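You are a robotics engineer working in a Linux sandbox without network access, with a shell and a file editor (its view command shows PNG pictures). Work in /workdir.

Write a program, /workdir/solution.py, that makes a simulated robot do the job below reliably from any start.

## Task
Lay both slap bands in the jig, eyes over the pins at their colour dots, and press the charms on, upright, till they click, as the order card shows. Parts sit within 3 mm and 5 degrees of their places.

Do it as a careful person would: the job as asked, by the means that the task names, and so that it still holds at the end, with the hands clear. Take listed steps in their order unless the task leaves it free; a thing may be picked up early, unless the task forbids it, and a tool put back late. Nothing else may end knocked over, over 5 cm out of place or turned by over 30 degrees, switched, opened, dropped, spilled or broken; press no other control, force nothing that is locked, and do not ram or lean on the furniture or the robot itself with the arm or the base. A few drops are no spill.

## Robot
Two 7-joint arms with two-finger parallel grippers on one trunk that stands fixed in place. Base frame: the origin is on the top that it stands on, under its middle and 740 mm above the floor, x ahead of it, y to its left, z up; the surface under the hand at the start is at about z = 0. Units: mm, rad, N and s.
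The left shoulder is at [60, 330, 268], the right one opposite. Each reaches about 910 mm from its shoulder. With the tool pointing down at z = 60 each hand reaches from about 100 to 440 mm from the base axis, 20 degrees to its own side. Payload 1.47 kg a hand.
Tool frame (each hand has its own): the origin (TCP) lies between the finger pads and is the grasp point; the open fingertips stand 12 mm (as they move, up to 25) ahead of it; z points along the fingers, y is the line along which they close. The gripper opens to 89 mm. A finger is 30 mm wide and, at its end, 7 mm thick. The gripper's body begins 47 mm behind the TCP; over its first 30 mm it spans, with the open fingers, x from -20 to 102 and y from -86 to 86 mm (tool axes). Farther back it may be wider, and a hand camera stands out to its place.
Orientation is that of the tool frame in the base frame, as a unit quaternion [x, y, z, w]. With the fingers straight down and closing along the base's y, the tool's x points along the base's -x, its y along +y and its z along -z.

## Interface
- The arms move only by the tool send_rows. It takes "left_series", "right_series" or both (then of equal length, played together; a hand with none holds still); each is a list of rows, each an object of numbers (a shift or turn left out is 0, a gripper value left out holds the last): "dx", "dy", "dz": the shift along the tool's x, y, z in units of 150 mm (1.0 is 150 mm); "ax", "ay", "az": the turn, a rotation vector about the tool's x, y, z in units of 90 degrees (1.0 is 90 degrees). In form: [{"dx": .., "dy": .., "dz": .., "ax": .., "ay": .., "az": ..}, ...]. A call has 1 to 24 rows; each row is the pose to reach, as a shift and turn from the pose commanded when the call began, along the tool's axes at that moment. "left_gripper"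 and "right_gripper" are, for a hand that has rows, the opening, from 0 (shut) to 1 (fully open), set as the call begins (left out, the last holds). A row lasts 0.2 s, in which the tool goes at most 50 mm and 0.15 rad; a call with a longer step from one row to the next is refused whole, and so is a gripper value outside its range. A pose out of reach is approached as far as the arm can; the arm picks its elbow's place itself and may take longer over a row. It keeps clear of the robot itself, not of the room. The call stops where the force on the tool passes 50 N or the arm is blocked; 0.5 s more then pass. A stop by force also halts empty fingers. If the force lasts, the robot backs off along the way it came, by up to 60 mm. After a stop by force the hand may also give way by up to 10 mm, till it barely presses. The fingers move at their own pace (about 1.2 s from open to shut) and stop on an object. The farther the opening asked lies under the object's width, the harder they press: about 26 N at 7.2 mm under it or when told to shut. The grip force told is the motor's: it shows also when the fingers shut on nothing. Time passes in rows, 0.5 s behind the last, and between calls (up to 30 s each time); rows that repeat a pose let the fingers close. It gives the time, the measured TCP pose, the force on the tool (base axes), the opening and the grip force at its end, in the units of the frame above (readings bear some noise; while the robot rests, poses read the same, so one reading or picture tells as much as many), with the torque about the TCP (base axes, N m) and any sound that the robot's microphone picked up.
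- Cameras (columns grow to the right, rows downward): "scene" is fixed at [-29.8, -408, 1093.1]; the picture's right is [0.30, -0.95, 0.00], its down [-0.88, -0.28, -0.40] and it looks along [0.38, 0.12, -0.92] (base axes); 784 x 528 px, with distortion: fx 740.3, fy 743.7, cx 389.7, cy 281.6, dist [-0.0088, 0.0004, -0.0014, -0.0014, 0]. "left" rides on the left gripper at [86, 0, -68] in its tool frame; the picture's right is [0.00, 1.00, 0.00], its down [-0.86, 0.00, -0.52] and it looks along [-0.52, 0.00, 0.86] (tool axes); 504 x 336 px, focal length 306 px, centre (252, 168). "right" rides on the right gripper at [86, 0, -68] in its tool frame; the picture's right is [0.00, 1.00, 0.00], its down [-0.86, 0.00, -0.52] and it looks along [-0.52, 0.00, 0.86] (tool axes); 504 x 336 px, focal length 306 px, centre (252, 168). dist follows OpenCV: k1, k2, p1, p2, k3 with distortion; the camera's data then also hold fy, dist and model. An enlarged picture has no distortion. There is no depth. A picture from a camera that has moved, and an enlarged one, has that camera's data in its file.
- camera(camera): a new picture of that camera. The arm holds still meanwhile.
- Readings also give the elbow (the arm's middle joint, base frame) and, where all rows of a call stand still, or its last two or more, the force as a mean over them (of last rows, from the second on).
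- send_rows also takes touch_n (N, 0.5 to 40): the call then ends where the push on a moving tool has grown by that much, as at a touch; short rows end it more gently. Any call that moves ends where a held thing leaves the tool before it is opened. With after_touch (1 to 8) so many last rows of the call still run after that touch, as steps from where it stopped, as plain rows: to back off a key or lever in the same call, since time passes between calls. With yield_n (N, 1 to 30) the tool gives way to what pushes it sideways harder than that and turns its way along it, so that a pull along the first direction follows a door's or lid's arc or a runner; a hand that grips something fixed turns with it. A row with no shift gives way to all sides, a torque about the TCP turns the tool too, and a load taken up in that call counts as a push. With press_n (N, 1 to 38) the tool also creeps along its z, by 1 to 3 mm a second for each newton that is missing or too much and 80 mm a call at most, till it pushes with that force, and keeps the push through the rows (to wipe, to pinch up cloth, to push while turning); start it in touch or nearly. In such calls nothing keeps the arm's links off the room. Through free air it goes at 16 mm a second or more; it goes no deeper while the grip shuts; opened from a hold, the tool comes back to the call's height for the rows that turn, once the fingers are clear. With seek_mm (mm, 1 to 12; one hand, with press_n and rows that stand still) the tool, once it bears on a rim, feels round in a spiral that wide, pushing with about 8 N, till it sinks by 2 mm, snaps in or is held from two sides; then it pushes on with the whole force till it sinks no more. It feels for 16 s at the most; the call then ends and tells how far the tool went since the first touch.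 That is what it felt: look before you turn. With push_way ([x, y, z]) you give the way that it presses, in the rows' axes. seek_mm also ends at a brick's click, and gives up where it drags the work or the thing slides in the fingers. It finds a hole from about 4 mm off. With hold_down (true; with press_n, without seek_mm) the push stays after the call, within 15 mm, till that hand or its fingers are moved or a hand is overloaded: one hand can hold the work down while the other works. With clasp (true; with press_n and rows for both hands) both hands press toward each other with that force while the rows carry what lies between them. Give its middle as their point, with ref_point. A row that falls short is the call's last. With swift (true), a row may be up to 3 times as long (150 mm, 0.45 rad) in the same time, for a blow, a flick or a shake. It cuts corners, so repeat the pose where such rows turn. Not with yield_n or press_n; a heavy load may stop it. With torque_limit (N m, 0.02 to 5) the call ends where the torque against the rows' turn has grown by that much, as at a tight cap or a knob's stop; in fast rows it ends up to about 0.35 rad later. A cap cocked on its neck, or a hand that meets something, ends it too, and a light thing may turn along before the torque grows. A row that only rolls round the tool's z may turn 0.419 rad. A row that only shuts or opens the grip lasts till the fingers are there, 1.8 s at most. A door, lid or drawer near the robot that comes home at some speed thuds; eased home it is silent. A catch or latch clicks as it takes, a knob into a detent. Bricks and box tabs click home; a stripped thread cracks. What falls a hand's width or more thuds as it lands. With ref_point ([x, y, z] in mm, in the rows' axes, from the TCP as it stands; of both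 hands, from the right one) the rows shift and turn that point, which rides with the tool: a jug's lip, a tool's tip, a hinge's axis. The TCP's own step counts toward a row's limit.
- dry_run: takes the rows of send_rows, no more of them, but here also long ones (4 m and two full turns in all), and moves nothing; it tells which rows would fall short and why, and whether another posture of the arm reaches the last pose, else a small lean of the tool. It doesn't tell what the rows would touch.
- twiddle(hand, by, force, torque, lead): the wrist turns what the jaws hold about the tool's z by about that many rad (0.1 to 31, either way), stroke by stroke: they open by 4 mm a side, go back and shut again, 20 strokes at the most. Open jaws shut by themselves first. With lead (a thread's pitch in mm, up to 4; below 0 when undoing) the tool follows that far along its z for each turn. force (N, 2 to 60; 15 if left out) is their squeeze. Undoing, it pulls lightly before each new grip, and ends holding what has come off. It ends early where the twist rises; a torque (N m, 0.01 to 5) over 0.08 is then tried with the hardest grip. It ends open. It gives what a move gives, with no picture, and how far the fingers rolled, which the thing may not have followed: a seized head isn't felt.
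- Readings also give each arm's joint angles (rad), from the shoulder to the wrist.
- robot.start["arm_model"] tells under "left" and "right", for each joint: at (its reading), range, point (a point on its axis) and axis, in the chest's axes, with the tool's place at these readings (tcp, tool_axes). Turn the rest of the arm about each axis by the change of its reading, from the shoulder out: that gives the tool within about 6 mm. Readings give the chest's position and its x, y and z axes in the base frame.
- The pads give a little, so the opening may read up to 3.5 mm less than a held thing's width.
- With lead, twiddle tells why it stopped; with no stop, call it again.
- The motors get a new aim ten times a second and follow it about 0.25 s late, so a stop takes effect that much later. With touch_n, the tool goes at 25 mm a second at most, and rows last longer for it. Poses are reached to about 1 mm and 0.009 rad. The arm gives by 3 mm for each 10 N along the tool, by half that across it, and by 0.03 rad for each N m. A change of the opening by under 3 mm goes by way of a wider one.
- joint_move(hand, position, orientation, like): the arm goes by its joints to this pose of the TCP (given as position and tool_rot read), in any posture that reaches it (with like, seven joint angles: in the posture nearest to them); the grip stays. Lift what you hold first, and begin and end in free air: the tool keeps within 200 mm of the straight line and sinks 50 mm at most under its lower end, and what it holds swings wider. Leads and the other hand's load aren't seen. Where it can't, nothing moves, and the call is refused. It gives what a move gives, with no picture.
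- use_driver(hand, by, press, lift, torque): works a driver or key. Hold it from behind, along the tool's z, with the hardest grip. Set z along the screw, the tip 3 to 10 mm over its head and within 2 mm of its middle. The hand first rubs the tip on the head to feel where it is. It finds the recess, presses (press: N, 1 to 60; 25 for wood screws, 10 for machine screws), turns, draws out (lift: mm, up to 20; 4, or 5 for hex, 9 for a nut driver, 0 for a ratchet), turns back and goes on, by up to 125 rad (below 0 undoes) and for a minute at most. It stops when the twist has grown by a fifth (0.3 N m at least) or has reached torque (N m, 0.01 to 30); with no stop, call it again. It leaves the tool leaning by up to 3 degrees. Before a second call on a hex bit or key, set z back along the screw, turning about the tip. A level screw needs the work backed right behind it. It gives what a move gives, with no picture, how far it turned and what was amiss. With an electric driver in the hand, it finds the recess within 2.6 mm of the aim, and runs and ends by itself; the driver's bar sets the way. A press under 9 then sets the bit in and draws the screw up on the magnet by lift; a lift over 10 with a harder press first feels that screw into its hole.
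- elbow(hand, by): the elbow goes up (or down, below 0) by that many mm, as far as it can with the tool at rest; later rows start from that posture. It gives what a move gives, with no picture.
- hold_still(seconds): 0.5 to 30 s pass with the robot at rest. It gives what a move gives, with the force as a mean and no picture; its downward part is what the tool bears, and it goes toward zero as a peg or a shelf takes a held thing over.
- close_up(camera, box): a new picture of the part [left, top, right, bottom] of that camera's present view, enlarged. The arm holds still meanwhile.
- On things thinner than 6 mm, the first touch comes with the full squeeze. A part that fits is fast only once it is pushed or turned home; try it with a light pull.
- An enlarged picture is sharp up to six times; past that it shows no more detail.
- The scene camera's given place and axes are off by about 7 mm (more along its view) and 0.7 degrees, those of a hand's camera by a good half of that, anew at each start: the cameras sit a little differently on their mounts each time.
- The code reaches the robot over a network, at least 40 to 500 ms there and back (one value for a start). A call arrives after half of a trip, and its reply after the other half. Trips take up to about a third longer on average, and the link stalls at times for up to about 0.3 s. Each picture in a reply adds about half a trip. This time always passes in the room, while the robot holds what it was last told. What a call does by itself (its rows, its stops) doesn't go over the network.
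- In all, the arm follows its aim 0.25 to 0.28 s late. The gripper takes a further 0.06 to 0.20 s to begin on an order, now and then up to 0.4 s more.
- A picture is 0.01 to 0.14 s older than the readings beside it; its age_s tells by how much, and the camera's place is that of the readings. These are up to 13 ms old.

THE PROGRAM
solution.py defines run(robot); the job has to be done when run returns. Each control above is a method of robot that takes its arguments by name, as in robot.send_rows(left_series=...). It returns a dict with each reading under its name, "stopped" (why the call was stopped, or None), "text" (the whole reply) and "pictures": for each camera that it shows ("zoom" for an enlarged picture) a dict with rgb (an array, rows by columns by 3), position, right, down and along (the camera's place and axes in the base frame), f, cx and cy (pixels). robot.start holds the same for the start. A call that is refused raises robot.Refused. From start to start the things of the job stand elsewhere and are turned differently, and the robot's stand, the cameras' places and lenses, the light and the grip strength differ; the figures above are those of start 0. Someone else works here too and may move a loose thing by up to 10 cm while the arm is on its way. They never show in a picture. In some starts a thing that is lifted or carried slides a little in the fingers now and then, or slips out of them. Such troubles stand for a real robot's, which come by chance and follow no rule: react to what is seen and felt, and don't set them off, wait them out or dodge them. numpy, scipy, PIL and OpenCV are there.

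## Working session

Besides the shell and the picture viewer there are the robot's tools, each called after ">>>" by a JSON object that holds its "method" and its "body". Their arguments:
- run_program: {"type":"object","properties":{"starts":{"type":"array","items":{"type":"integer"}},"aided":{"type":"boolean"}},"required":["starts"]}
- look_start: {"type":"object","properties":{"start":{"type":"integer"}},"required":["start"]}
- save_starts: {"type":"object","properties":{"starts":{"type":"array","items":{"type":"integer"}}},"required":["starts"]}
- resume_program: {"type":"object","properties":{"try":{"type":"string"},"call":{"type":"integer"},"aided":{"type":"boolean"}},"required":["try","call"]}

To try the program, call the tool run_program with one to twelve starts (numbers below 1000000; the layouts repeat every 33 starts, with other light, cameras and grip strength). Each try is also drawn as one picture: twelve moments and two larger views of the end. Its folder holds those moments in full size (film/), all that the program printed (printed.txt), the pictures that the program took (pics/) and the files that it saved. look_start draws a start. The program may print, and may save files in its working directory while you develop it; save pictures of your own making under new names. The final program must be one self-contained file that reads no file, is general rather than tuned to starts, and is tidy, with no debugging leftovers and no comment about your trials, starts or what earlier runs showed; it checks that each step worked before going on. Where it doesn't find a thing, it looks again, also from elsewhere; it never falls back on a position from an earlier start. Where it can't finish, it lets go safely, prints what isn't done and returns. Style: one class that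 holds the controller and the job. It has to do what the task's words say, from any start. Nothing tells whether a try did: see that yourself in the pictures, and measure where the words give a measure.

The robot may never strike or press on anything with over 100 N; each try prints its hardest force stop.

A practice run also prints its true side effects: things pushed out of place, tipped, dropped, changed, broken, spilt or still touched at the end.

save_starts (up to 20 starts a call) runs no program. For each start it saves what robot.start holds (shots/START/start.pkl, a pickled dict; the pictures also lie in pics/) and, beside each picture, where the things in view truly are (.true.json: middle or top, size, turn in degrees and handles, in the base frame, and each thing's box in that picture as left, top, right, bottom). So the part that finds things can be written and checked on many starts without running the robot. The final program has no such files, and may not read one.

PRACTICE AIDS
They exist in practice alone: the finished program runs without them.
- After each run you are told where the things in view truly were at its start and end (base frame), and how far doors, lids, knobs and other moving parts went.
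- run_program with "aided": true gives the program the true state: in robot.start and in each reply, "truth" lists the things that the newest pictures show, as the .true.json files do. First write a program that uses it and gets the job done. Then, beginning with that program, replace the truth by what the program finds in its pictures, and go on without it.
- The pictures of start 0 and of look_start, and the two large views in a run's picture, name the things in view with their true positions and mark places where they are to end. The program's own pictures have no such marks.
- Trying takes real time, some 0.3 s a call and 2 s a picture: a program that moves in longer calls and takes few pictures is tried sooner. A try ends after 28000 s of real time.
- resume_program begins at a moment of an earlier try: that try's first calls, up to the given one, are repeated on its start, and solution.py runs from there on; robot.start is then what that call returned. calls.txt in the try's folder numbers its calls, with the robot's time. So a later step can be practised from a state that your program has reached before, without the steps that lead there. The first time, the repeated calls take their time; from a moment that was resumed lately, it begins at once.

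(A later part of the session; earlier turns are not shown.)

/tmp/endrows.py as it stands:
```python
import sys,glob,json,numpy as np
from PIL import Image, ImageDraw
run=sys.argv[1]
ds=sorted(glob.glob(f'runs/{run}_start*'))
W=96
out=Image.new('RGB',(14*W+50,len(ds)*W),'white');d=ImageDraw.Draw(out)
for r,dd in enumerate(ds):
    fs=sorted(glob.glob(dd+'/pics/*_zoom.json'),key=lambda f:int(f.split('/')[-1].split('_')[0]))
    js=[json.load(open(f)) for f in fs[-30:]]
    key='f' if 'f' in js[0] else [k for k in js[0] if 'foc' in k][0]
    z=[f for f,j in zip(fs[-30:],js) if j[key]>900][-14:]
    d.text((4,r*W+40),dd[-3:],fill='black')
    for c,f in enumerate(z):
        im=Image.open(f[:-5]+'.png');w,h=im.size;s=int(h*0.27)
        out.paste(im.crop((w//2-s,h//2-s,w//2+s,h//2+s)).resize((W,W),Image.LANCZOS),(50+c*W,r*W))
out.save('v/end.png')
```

View /workdir/v/end.png

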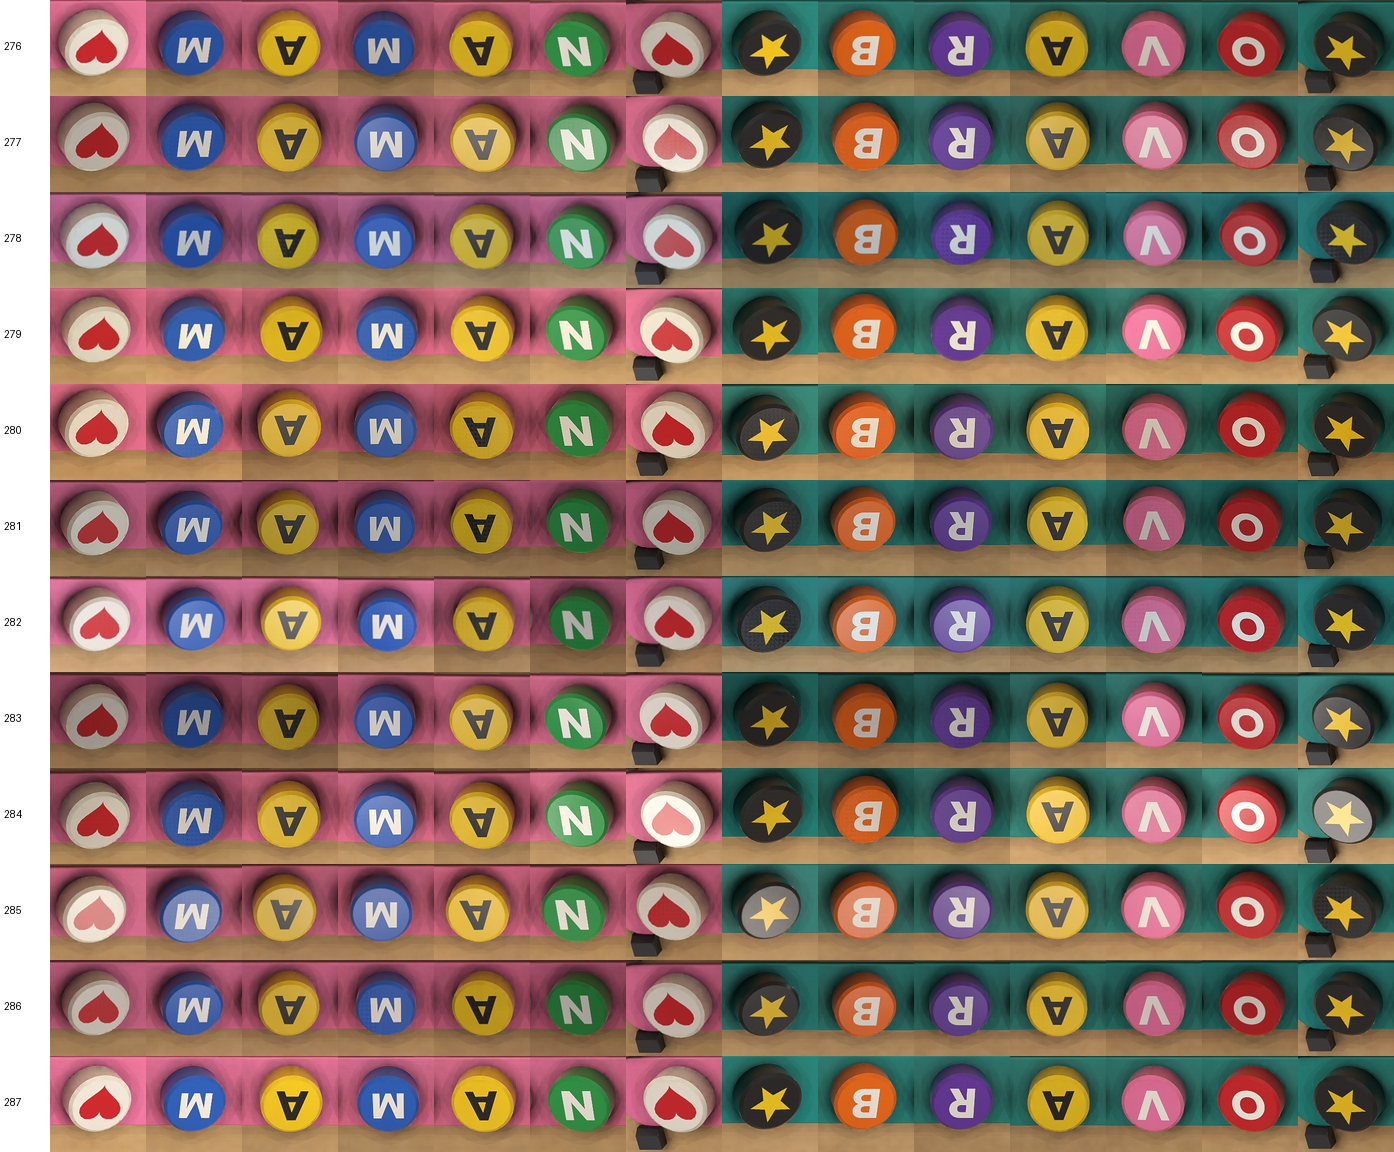

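>>> {"method": "run_program", "body": {"starts": [288,289,290,291,292,293,294,295,296,297,298], "aided": false}}

```text
start 288: the program ran to its end; ended at 793 s after 637 calls; force stops 0; side effects: none; picture: runs/039_start288/film.png
truly, at the start (base frame, mm): band jig middle [323.0, -167.0, 14.0], turned -19.0 degrees; slap band middle [192.0, 132.0, 18.0], turned -52.0 degrees; slap band middle [198.0, -452.0, 18.0], turned -113.0 degrees; heart charm middle [501.0, -545.0, 5.0], turned -163.0 degrees; letter m charm middle [437.0, 200.0, 5.0], turned 70.0 degrees; letter a charm middle [477.0, -491.0, 5.0], turned -173.0 degrees; letter m charm middle [384.0, 212.0, 12.0], turned 170.0 degrees; letter a charm middle [290.0, -497.0, 9.0], turned -151.0 degrees; letter n charm middle [400.0, 10.0, 12.0], turned -115.0 degrees; heart charm middle [453.0, -448.0, 5.0], turned 50.0 degrees; star charm middle [321.0, 130.0, 12.0], turned -58.0 degrees; letter b charm middle [398.0, -650.0, 5.0], turned 172.0 degrees; letter r charm middle [467.0, 31.0, 5.0], turned 74.0 degrees; letter a charm middle [325.0, -450.0, 12.0], turned -68.0 degrees; letter v charm middle [327.0, 208.0, 12.0], turned -11.0 degrees; letter o charm middle [358.0, -413.0, 12.0], turned -89.0 degrees
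truly, at the end (base frame, mm): band jig middle [323.0, -167.0, 14.0], turned -19.0 degrees; slap band middle [334.0, -133.0, 22.0], turned -19.0 degrees; slap band middle [311.0, -201.0, 22.0], turned -19.0 degrees; heart charm middle [421.0, -164.0, 28.0], turned -19.0 degrees; letter m charm middle [342.0, -136.0, 28.0], turned -19.0 degrees; letter a charm middle [315.0, -127.0, 28.0], turned -19.0 degrees; letter m charm middle [289.0, -117.0, 28.0], turned -19.0 degrees; letter a charm middle [368.0, -145.0, 28.0], turned -18.0 degrees; letter n charm middle [395.0, -154.0, 28.0], turned 161.0 degrees; heart charm middle [263.0, -108.0, 28.0], turned -20.0 degrees; star charm middle [397.0, -232.0, 28.0], turned -92.0 degrees; letter b charm middle [265.0, -185.0, 28.0], turned -20.0 degrees; letter r charm middle [292.0, -194.0, 28.0], turned -19.0 degrees; letter a charm middle [318.0, -204.0, 28.0], turned -21.0 degrees; letter v charm middle [345.0, -213.0, 28.0], turned -20.0 degrees; letter o charm middle [371.0, -222.0, 28.0], turned -20.0 degrees
Setback: the thing slipped out of the fingers
Setback: the thing is not in the fingers
Setback: the charm has turned in the fingers
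Both bands are laid and all charms are on.

start 289: the program ran to its end; ended at 893 s after 633 calls; force stops 0; side effects: none; picture: runs/039_start289/film.png
truly, at the start (base frame, mm): band jig middle [253.0, -141.0, 14.0], turned 166.0 degrees; slap band middle [191.0, 163.0, 18.0], turned -109.0 degrees; slap band middle [163.0, -457.0, 18.0], turned -100.0 degrees; heart charm middle [501.0, -570.0, 5.0], turned 22.0 degrees; letter m charm middle [405.0, 316.0, 5.0], turned -12.0 degrees; letter a charm middle [509.0, -501.0, 5.0], turned 159.0 degrees; letter m charm middle [408.0, 203.0, 12.0], turned -71.0 degrees; letter a charm middle [326.0, -501.0, 12.0], turned -72.0 degrees; letter n charm middle [440.0, 29.0, 5.0], turned 48.0 degrees; heart charm middle [473.0, -390.0, 5.0], turned 60.0 degrees; star charm middle [287.0, 116.0, 8.0], turned -63.0 degrees; letter b charm middle [226.0, -609.0, 5.0], turned -92.0 degrees; letter r charm middle [399.0, 143.0, 12.0], turned 50.0 degrees; letter a charm middle [325.0, -450.0, 12.0], turned -68.0 degrees; letter v charm middle [340.0, 232.0, 12.0], turned -165.0 degrees; letter o charm middle [290.0, -400.0, 9.0], turned 133.0 degrees
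truly, at the end (base frame, mm): band jig middle [253.0, -141.0, 14.0], turned 166.0 degrees; slap band middle [244.0, -176.0, 22.0], turned 166.0 degrees; slap band middle [262.0, -106.0, 22.0], turned 166.0 degrees; heart charm middle [318.0, -194.0, 28.0], turned 166.0 degrees; letter m charm middle [291.0, -188.0, 28.0], turned 165.0 degrees; letter a charm middle [209.0, -168.0, 28.0], turned 166.0 degrees; letter m charm middle [236.0, -175.0, 28.0], turned 167.0 degrees; letter a charm middle [263.0, -181.0, 28.0], turned 164.0 degrees; letter n charm middle [182.0, -161.0, 28.0], turned -13.0 degrees; heart charm middle [155.0, -155.0, 28.0], turned 167.0 degrees; star charm middle [173.0, -84.0, 28.0], turned 95.0 degrees; letter b charm middle [309.0, -117.0, 28.0], turned 167.0 degrees; letter r charm middle [281.0, -110.0, 28.0], turned 168.0 degrees; letter a charm middle [254.0, -104.0, 28.0], turned 168.0 degrees; letter v charm middle [227.0, -97.0, 28.0], turned 168.0 degrees; letter o charm middle [200.0, -91.0, 28.0], turned 167.0 degrees
Both bands are laid and all charms are on.

start 290: the program ran to its end; ended at 793 s after 618 calls; force stops 0; side effects: none; picture: runs/039_start290/film.png
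truly, at the start (base frame, mm): band jig middle [315.0, 259.0, 14.0], turned 17.0 degrees; slap band middle [156.0, 526.0, 18.0], turned -79.0 degrees; heart charm middle [429.0, -170.0, 9.0], turned 144.0 degrees; letter m charm middle [504.0, 573.0, 5.0], turned 101.0 degrees; letter a charm middle [403.0, -126.0, 12.0], turned 141.0 degrees; letter m charm middle [410.0, 611.0, 12.0], turned 92.0 degrees; letter a charm middle [348.0, -140.0, 12.0], turned -119.0 degrees; letter n charm middle [524.0, 443.0, 5.0], turned 14.0 degrees; heart charm middle [507.0, 36.0, 5.0], turned 49.0 degrees; star charm middle [296.0, 554.0, 12.0], turned 5.0 degrees; letter r charm middle [377.0, 548.0, 12.0], turned -50.0 degrees; letter a charm middle [319.0, -44.0, 12.0], turned 34.0 degrees; letter v charm middle [295.0, 625.0, 9.0], turned -3.0 degrees; letter o charm middle [345.0, -1.0, 12.0], turned -6.0 degrees; star charm middle [318.0, 503.0, 12.0], turned -106.0 degrees; letter e charm middle [394.0, 37.0, 12.0], turned -54.0 degrees
truly, at the end (base frame, mm): band jig middle [315.0, 259.0, 14.0], turned 17.0 degrees; slap band middle [305.0, 293.0, 22.0], turned 17.0 degrees; slap band middle [325.0, 224.0, 22.0], turned 17.0 degrees; heart charm middle [393.0, 320.0, 28.0], turned 16.0 degrees; letter m charm middle [313.0, 295.0, 28.0], turned 17.0 degrees; letter m charm middle [259.0, 279.0, 28.0], turned 16.0 degrees; letter n charm middle [367.0, 312.0, 28.0], turned 17.0 degrees; star charm middle [413.0, 251.0, 28.0], turned -55.0 degrees; letter r charm middle [306.0, 218.0, 28.0], turned 17.0 degrees; letter o charm middle [386.0, 243.0, 28.0], turned 16.0 degrees; band rest middle [156.0, 526.0, 8.0], turned -79.0 degrees; bead dish middle [308.0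, 816.0, 20.0], turned -90.0 degrees; bead dish middle [328.0, -634.0, 20.0], turned -90.0 degrees; beading board middle [350.0, 551.0, 4.0], turned -96.0 degrees; letter p charm middle [372.0, 497.0, 12.0], turned -43.0 degrees
Both bands are laid and all charms are on.

start 291: the program ran to its end; ended at 930 s after 634 calls; force stops 0; side effects: none; picture: runs/039_start291/film.png
truly, at the start (base frame, mm): band jig middle [292.0, -180.0, 14.0], turned 19.0 degrees; slap band middle [222.0, 177.0, 18.0], turned -90.0 degrees; slap band middle [195.0, -449.0, 18.0], turned -115.0 degrees; heart charm middle [539.0, -527.0, 5.0], turned 98.0 degrees; letter m charm middle [549.0, 170.0, 5.0], turned 71.0 degrees; letter a charm middle [376.0, -519.0, 12.0], turned -28.0 degrees; letter m charm middle [457.0, 203.0, 5.0], turned 114.0 degrees; letter a charm middle [301.0, -513.0, 12.0], turned -171.0 degrees; letter n charm middle [371.0, -27.0, 5.0], turned 88.0 degrees; heart charm middle [464.0, -325.0, 5.0], turned 30.0 degrees; star charm middle [353.0, 151.0, 12.0], turned 21.0 degrees; letter b charm middle [450.0, -512.0, 5.0], turned -148.0 degrees; letter r charm middle [463.0, 88.0, 5.0], turned -163.0 degrees; letter a charm middle [289.0, -454.0, 12.0], turned 154.0 degrees; letter v charm middle [299.0, 204.0, 12.0], turned -32.0 degrees; letter o charm middle [318.0, -417.0, 12.0], turned -43.0 degrees
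truly, at the end (base frame, mm): band jig middle [292.0, -180.0, 14.0], turned 19.0 degrees; slap band middle [281.0, -146.0, 22.0], turned 19.0 degrees; slap band middle [304.0, -214.0, 22.0], turned 19.0 degrees; heart charm middle [368.0, -116.0, 28.0], turned 19.0 degrees; letter m charm middle [288.0, -144.0, 28.0], turned 19.0 degrees; letter a charm middle [262.0, -153.0, 28.0], turned 20.0 degrees; letter m charm middle [236.0, -162.0, 28.0], turned 19.0 degrees; letter a charm middle [315.0, -135.0, 28.0], turned 20.0 degrees; letter n charm middle [341.0, -125.0, 28.0], turned 19.0 degrees; heart charm middle [209.0, -171.0, 28.0], turned 20.0 degrees; star charm middle [391.0, -184.0, 28.0], turned 19.0 degrees; letter b charm middle [259.0, -230.0, 28.0], turned 19.0 degrees; letter r charm middle [285.0, -221.0, 28.0], turned 19.0 degrees; letter a charm middle [312.0, -212.0, 28.0], turned 19.0 degrees; letter v charm middle [338.0, -203.0, 28.0], turned 19.0 degrees; letter o charm middle [365.0, -194.0, 28.0], turned 19.0 degrees
Setback: the thing slipped out of the fingers
Setback: the charm has turned in the fingers
Setback: the thing slipped out of the fingers
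Both bands are laid and all charms are on.

start 292: the program ran to its end; ended at 836 s after 659 calls; force stops 0; side effects: none; picture: runs/039_start292/film.png
truly, at the start (base frame, mm): band jig middle [330.0, -233.0, 14.0], turned 145.0 degrees; slap band middle [121.0, -74.0, 18.0], turned -85.0 degrees; slap band middle [171.0, -566.0, 18.0], turned -59.0 degrees; heart charm middle [373.0, -690.0, 5.0], turned 4.0 degrees; letter m charm middle [292.0, 224.0, 5.0], turned -158.0 degrees; letter a charm middle [420.0, -568.0, 9.0], turned -140.0 degrees; letter m charm middle [570.0, -6.0, 5.0], turned 100.0 degrees; letter a charm middle [316.0, -603.0, 12.0], turned 140.0 degrees; letter n charm middle [467.0, -13.0, 5.0], turned -93.0 degrees; heart charm middle [423.0, -467.0, 10.0], turned -2.0 degrees; star charm middle [291.0, 50.0, 10.0], turned 42.0 degrees; letter b charm middle [297.0, -714.0, 5.0], turned 94.0 degrees; letter r charm middle [380.0, 50.0, 12.0], turned -44.0 degrees; letter a charm middle [297.0, -528.0, 10.0], turned 122.0 degrees; letter v charm middle [363.0, 156.0, 12.0], turned -52.0 degrees; letter o charm middle [312.0, -474.0, 12.0], turned 32.0 degrees
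truly, at the end (base frame, mm): band jig middle [324.0, -231.0, 14.0], turned 145.0 degrees; slap band middle [303.0, -261.0, 22.0], turned 145.0 degrees; slap band middle [345.0, -202.0, 22.0], turned 145.0 degrees; heart charm middle [365.0, -305.0, 28.0], turned 146.0 degrees; letter m charm middle [343.0, -288.0, 28.0], turned 145.0 degrees; letter a charm middle [320.0, -272.0, 28.0], turned 144.0 degrees; letter m charm middle [297.0, -256.0, 28.0], turned 145.0 degrees; letter a charm middle [274.0, -240.0, 28.0], turned 144.0 degrees; letter n charm middle [251.0, -224.0, 28.0], turned -34.0 degrees; heart charm middle [228.0, -208.0, 28.0], turned 146.0 degrees; star charm middle [269.0, -149.0, 28.0], turned 145.0 degrees; letter b charm middle [384.0, -230.0, 28.0], turned 145.0 degrees; letter r charm middle [361.0, -214.0, 28.0], turned 146.0 degrees; letter a charm middle [338.0, -197.0, 28.0], turned 145.0 degrees; letter v charm middle [315.0, -181.0, 28.0], turned 146.0 degrees; letter o charm middle [292.0, -165.0, 28.0], turned 146.0 degrees
Setback: the thing slipped out of the fingers
Both bands are laid and all charms are on.

start 293: the program ran to its end; ended at 694 s after 626 calls; force stops 0; side effects: none; picture: runs/039_start293/film.png
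truly, at the start (base frame, mm): band jig middle [266.0, -176.0, 14.0], turned 0.0 degrees; slap band middle [135.0, 57.0, 18.0], turned -105.0 degrees; slap band middle [147.0, -536.0, 18.0], turned -89.0 degrees; heart charm middle [458.0, -608.0, 5.0], turned 1.0 degrees; letter m charm middle [408.0, 198.0, 5.0], turned -60.0 degrees; letter a charm middle [397.0, -633.0, 12.0], turned 16.0 degrees; letter m charm middle [502.0, 76.0, 5.0], turned -65.0 degrees; letter a charm middle [327.0, -630.0, 12.0], turned -89.0 degrees; letter n charm middle [453.0, -147.0, 5.0], turned 95.0 degrees; heart charm middle [469.0, -508.0, 5.0], turned 28.0 degrees; star charm middle [317.0, 42.0, 12.0], turned -56.0 degrees; letter b charm middle [349.0, -667.0, 12.0], turned 50.0 degrees; letter r charm middle [436.0, 60.0, 5.0], turned -86.0 degrees; letter a charm middle [293.0, -555.0, 12.0], turned 143.0 degrees; letter v charm middle [293.0, 90.0, 12.0], turned 154.0 degrees; letter o charm middle [319.0, -507.0, 12.0], turned -46.0 degrees
truly, at the end (base frame, mm): band jig middle [266.0, -176.0, 14.0], turned 0.0 degrees; slap band middle [266.0, -140.0, 22.0], turned 0.0 degrees; slap band middle [266.0, -212.0, 22.0], turned 0.0 degrees; heart charm middle [358.0, -140.0, 28.0], turned 0.0 degrees; letter m charm middle [218.0, -140.0, 28.0], turned 0.0 degrees; letter a charm middle [274.0, -212.0, 28.0], turned 1.0 degrees; letter m charm middle [274.0, -140.0, 28.0], turned 0.0 degrees; letter a charm middle [302.0, -140.0, 28.0], turned 1.0 degrees; letter n charm middle [330.0, -140.0, 28.0], turned 0.0 degrees; heart charm middle [190.0, -140.0, 28.0], turned 0.0 degrees; star charm middle [358.0, -211.0, 28.0], turned -71.0 degrees; letter b charm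 middle [218.0, -212.0, 28.0], turned 0.0 degrees; letter r charm middle [246.0, -212.0, 28.0], turned 1.0 degrees; letter a charm middle [246.0, -140.0, 28.0], turned 0.0 degrees; letter v charm middle [302.0, -211.0, 28.0], turned 1.0 degrees; letter o charm middle [330.0, -211.0, 28.0], turned 0.0 degrees
Setback: the thing is not in the fingers
Both bands are laid and all charms are on.

start 294: the program ran to its end; ended at 914 s after 745 calls; force stops 0; side effects: none; picture: runs/039_start294/film.png
truly, at the start (base frame, mm): band jig middle [260.0, -143.0, 14.0], turned 144.0 degrees; slap band middle [208.0, 186.0, 18.0], turned -81.0 degrees; heart charm middle [501.0, -583.0, 5.0], turned -54.0 degrees; letter m charm middle [560.0, 206.0, 5.0], turned 147.0 degrees; letter a charm middle [571.0, -516.0, 5.0], turned -84.0 degrees; letter m charm middle [539.0, 164.0, 5.0], turned 170.0 degrees; letter n charm middle [455.0, -76.0, 5.0], turned 56.0 degrees; heart charm middle [468.0, -346.0, 5.0], turned 23.0 degrees; star charm middle [314.0, 133.0, 12.0], turned 72.0 degrees; letter b charm middle [423.0, -636.0, 5.0], turned 143.0 degrees; letter r charm middle [442.0, 101.0, 5.0], turned 82.0 degrees; letter v charm middle [326.0, 202.0, 12.0], turned -64.0 degrees; star charm middle [302.0, 78.0, 12.0], turned -97.0 degrees; moon charm middle [381.0, -455.0, 12.0], turned -145.0 degrees; letter e charm middle [379.0, -354.0, 12.0], turned -53.0 degrees; beading board middle [354.0, -456.0, 4.0], turned -89.0 degrees
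truly, at the end (base frame, mm): band jig middle [260.0, -143.0, 14.0], turned 144.0 degrees; slap band middle [239.0, -172.0, 22.0], turned 144.0 degrees; slap band middle [281.0, -113.0, 22.0], turned 144.0 degrees; heart charm middle [165.0, -117.0, 28.0], turned 143.0 degrees; letter m charm middle [233.0, -167.0, 28.0], turned 144.0 degrees; letter a charm middle [274.0, -109.0, 28.0], turned 143.0 degrees; letter m charm middle [278.0, -200.0, 28.0], turned 144.0 degrees; letter a charm middle [210.0, -150.0, 28.0], turned 145.0 degrees; letter n charm middle [188.0, -134.0, 28.0], turned 144.0 degrees; heart charm middle [301.0, -216.0, 28.0], turned 143.0 degrees; star charm middle [206.0, -59.0, 28.0], turned 72.0 degrees; letter b charm middle [319.0, -142.0, 28.0], turned 144.0 degrees; letter r charm middle [297.0, -125.0, 28.0], turned 144.0 degrees; letter a charm middle [256.0, -183.0, 28.0], turned 144.0 degrees; letter v charm middle [252.0, -92.0, 28.0], turned 143.0 degrees; letter o charm middle [229.0, -76.0, 28.0], turned 144.0 degrees
Setback: the thing slipped out of the fingers
Setback: what seemed a fallen charm is none
Setback: what seemed a fallen charm is none
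Both bands are laid and all charms are on.

start 295: the program ran to its end; ended at 745 s after 627 calls; force stops 0; side effects: none; picture: runs/039_start295/film.png
truly, at the start (base frame, mm): band jig middle [309.0, 239.0, 14.0], turned 21.0 degrees; slap band middle [134.0, 525.0, 18.0], turned -101.0 degrees; slap band middle [182.0, -69.0, 18.0], turned -93.0 degrees; heart charm middle [387.0, -241.0, 5.0], turned -12.0 degrees; letter m charm middle [482.0, 708.0, 5.0], turned 108.0 degrees; letter a charm middle [542.0, -67.0, 5.0], turned -173.0 degrees; letter m charm middle [458.0, 615.0, 5.0], turned 171.0 degrees; letter a charm middle [362.0, -110.0, 12.0], turned 99.0 degrees; letter n charm middle [463.0, 415.0, 5.0], turned -163.0 degrees; heart charm middle [518.0, 32.0, 5.0], turned 161.0 degrees; star charm middle [290.0, 545.0, 9.0], turned -100.0 degrees; letter b charm middle [428.0, -238.0, 5.0], turned -158.0 degrees; letter r charm middle [380.0, 550.0, 12.0], turned -44.0 degrees; letter a charm middle [296.0, -81.0, 12.0], turned 2.0 degrees; letter v charm middle [317.0, 625.0, 12.0], turned -143.0 degrees; letter o charm middle [286.0, 12.0, 8.0], turned -56.0 degrees
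truly, at the end (base frame, mm): band jig middle [309.0, 239.0, 14.0], turned 21.0 degrees; slap band middle [296.0, 273.0, 22.0], turned 21.0 degrees; slap band middle [322.0, 205.0, 22.0], turned 21.0 degrees; heart charm middle [382.0, 306.0, 28.0], turned 21.0 degrees; letter m charm middle [304.0, 276.0, 28.0], turned 21.0 degrees; letter a charm middle [278.0, 266.0, 28.0], turned 21.0 degrees; letter m charm middle [252.0, 256.0, 28.0], turned 21.0 degrees; letter a charm middle [329.0, 208.0, 28.0], turned 22.0 degrees; letter n charm middle [356.0, 296.0, 28.0], turned -159.0 degrees; heart charm middle [225.0, 246.0, 28.0], turned 19.0 degrees; star charm middle [408.0, 238.0, 28.0], turned 93.0 degrees; letter b charm middle [277.0, 188.0, 28.0], turned 21.0 degrees; letter r charm middle [303.0, 198.0, 28.0], turned 21.0 degrees; letter a charm middle [330.0, 286.0, 28.0], turned 22.0 degrees; letter v charm middle [356.0, 218.0, 28.0], turned 21.0 degrees; letter o charm middle [382.0, 228.0, 28.0], turned -158.0 degrees
Both bands are laid and all charms are on.

start 296: the program ran to its end; ended at 722 s after 637 calls; force stops 0; side effects: none; picture: runs/039_start296/film.png
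truly, at the start (base frame, mm): band jig middle [263.0, -172.0, 14.0], turned -173.0 degrees; slap band middle [173.0, 112.0, 18.0], turned -57.0 degrees; slap band middle [180.0, -479.0, 18.0], turned -64.0 degrees; heart charm middle [428.0, -604.0, 5.0], turned -139.0 degrees; letter m charm middle [372.0, 237.0, 12.0], turned -67.0 degrees; letter a charm middle [454.0, -445.0, 5.0], turned -21.0 degrees; letter m charm middle [487.0, 123.0, 5.0], turned -171.0 degrees; letter a charm middle [333.0, -472.0, 12.0], turned -71.0 degrees; letter n charm middle [405.0, -22.0, 5.0], turned 16.0 degrees; heart charm middle [419.0, -363.0, 10.0], turned 18.0 degrees; star charm middle [318.0, 135.0, 12.0], turned -58.0 degrees; letter r charm middle [373.0, 136.0, 12.0], turned -43.0 degrees; letter a charm middle [348.0, -424.0, 12.0], turned 85.0 degrees; letter v charm middle [355.0, 192.0, 12.0], turned 145.0 degrees; letter o charm middle [237.0, -328.0, 5.0], turned -16.0 degrees; star charm middle [332.0, 27.0, 12.0], turned 141.0 degrees
truly, at the end (base frame, mm): band jig middle [262.0, -172.0, 14.0], turned -173.0 degrees; slap band middle [267.0, -207.0, 22.0], turned -173.0 degrees; slap band middle [258.0, -137.0, 22.0], turned -173.0 degrees; heart charm middle [343.0, -198.0, 28.0], turned -173.0 degrees; letter m charm middle [259.0, -208.0, 28.0], turned -173.0 degrees; letter a charm middle [287.0, -205.0, 28.0], turned -174.0 degrees; letter m charm middle [315.0, -201.0, 28.0], turned -173.0 degrees; letter a charm middle [250.0, -137.0, 28.0], turned -172.0 degrees; letter n charm middle [204.0, -215.0, 28.0], turned 8.0 degrees; heart charm middle [176.0, -218.0, 28.0], turned -172.0 degrees; star charm middle [167.0, -147.0, 28.0], turned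 -101.0 degrees; letter b charm middle [306.0, -131.0, 28.0], turned -173.0 degrees; letter r charm middle [278.0, -134.0, 28.0], turned -172.0 degrees; letter a charm middle [231.0, -211.0, 28.0], turned -173.0 degrees; letter v charm middle [222.0, -141.0, 28.0], turned -172.0 degrees; letter o charm middle [195.0, -144.0, 28.0], turned 7.0 degrees
Setback: the thing is not in the fingers
Both bands are laid and all charms are on.

start 297: the program ran to its end; ended at 1064 s after 694 calls; force stops 0; side effects: none; picture: runs/039_start297/film.png
truly, at the start (base frame, mm): band jig middle [260.0, -245.0, 14.0], turned 75.0 degrees; slap band middle [161.0, 47.0, 18.0], turned -62.0 degrees; slap band middle [219.0, -533.0, 18.0], turned -95.0 degrees; heart charm middle [395.0, -645.0, 12.0], turned 155.0 degrees; letter m charm middle [425.0, 218.0, 5.0], turned 164.0 degrees; letter a charm middle [452.0, -532.0, 5.0], turned 85.0 degrees; letter m charm middle [509.0, 39.0, 5.0], turned -138.0 degrees; letter a charm middle [291.0, -609.0, 10.0], turned 85.0 degrees; letter n charm middle [469.0, -144.0, 5.0], turned -148.0 degrees; heart charm middle [392.0, -505.0, 12.0], turned 10.0 degrees; star charm middle [308.0, 62.0, 12.0], turned 27.0 degrees; letter b charm middle [267.0, -713.0, 5.0], turned -75.0 degrees; letter r charm middle [459.0, -58.0, 5.0], turned 96.0 degrees; letter a charm middle [280.0, -535.0, 5.0], turned -83.0 degrees; letter v charm middle [326.0, 102.0, 12.0], turned -64.0 degrees; letter o charm middle [326.0, -498.0, 12.0], turned -45.0 degrees
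truly, at the end (base frame, mm): band jig middle [259.0, -244.0, 14.0], turned 74.0 degrees; slap band middle [224.0, -235.0, 22.0], turned 75.0 degrees; slap band middle [294.0, -253.0, 22.0], turned 74.0 degrees; heart charm middle [249.0, -146.0, 28.0], turned 75.0 degrees; letter m charm middle [226.0, -227.0, 28.0], turned 74.0 degrees; letter a charm middle [296.0, -246.0, 28.0], turned 75.0 degrees; letter m charm middle [212.0, -281.0, 28.0], turned 74.0 degrees; letter a charm middle [234.0, -200.0, 28.0], turned 75.0 degrees; letter n charm middle [241.0, -173.0, 28.0], turned -105.0 degrees; heart charm middle [204.0, -308.0, 28.0], turned 74.0 degrees; star charm middle [319.0, -165.0, 28.0], turned 3.0 degrees; letter b charm middle [281.0, -300.0, 28.0], turned 74.0 degrees; letter r charm middle [289.0, -273.0, 28.0], turned 74.0 degrees; letter a charm middle [219.0, -254.0, 28.0], turned 75.0 degrees; letter v charm middle [304.0, -219.0, 28.0], turned 72.0 degrees; letter o charm middle [311.0, -192.0, 28.0], turned 73.0 degrees
Setback: no way to the next pose
Both bands are laid and all charms are on.

start 298: the program ran to its end; ended at 813 s after 594 calls; force stops 0; side effects: none; picture: runs/039_start298/film.png
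truly, at the start (base frame, mm): band jig middle [279.0, -133.0, 14.0], turned -173.0 degrees; slap band middle [215.0, 153.0, 18.0], turned -69.0 degrees; slap band middle [182.0, -408.0, 18.0], turned -83.0 degrees; heart charm middle [483.0, -634.0, 5.0], turned 14.0 degrees; letter m charm middle [437.0, 268.0, 5.0], turned -10.0 degrees; letter a charm middle [400.0, -567.0, 12.0], turned 117.0 degrees; letter m charm middle [410.0, 322.0, 5.0], turned -43.0 degrees; letter a charm middle [351.0, -511.0, 12.0], turned -63.0 degrees; letter n charm middle [485.0, 44.0, 5.0], turned 161.0 degrees; heart charm middle [408.0, -406.0, 12.0], turned -74.0 degrees; star charm middle [312.0, 160.0, 12.0], turned -179.0 degrees; letter b charm middle [235.0, -608.0, 5.0], turned -163.0 degrees; letter r charm middle [601.0, 89.0, 5.0], turned 8.0 degrees; letter a charm middle [342.0, -461.0, 12.0], turned -59.0 degrees; letter v charm middle [359.0, 254.0, 12.0], turned -86.0 degrees; letter o charm middle [352.0, -407.0, 12.0], turned -57.0 degrees
truly, at the end (base frame, mm): band jig middle [279.0, -133.0, 14.0], turned -173.0 degrees; slap band middle [284.0, -169.0, 22.0], turned -173.0 degrees; slap band middle [275.0, -97.0, 22.0], turned -173.0 degrees; heart charm middle [359.0, -160.0, 28.0], turned -173.0 degrees; letter m charm middle [276.0, -170.0, 28.0], turned -173.0 degrees; letter a charm middle [248.0, -173.0, 28.0], turned -174.0 degrees; letter m charm middle [331.0, -164.0, 28.0], turned -174.0 degrees; letter a charm middle [304.0, -167.0, 28.0], turned -174.0 degrees; letter n charm middle [220.0, -177.0, 28.0], turned -173.0 degrees; heart charm middle [192.0, -180.0, 28.0], turned -174.0 degrees; star charm middle [184.0, -108.0, 28.0],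 turned -173.0 degrees; letter b charm middle [323.0, -91.0, 28.0], turned -173.0 degrees; letter r charm middle [295.0, -95.0, 28.0], turned -173.0 degrees; letter a charm middle [267.0, -98.0, 28.0], turned -173.0 degrees; letter v charm middle [239.0, -101.0, 28.0], turned -174.0 degrees; letter o charm middle [212.0, -104.0, 28.0], turned 8.0 degrees
Setback: the thing is not in the fingers
Both bands are laid and all charms are on.
```

```bash
cd /workdir; md5sum solution.py dev/final_v12.py; ls runs | tail -12; python3 /tmp/endrows.py 039
```

```text
13e329be09b941bef97579799e545624  solution.py
13e329be09b941bef97579799e545624  dev/final_v12.py
038_start287
039_start288
039_start289
039_start290
039_start291
039_start292
039_start293
039_start294
039_start295
039_start296
039_start297
039_start298
```

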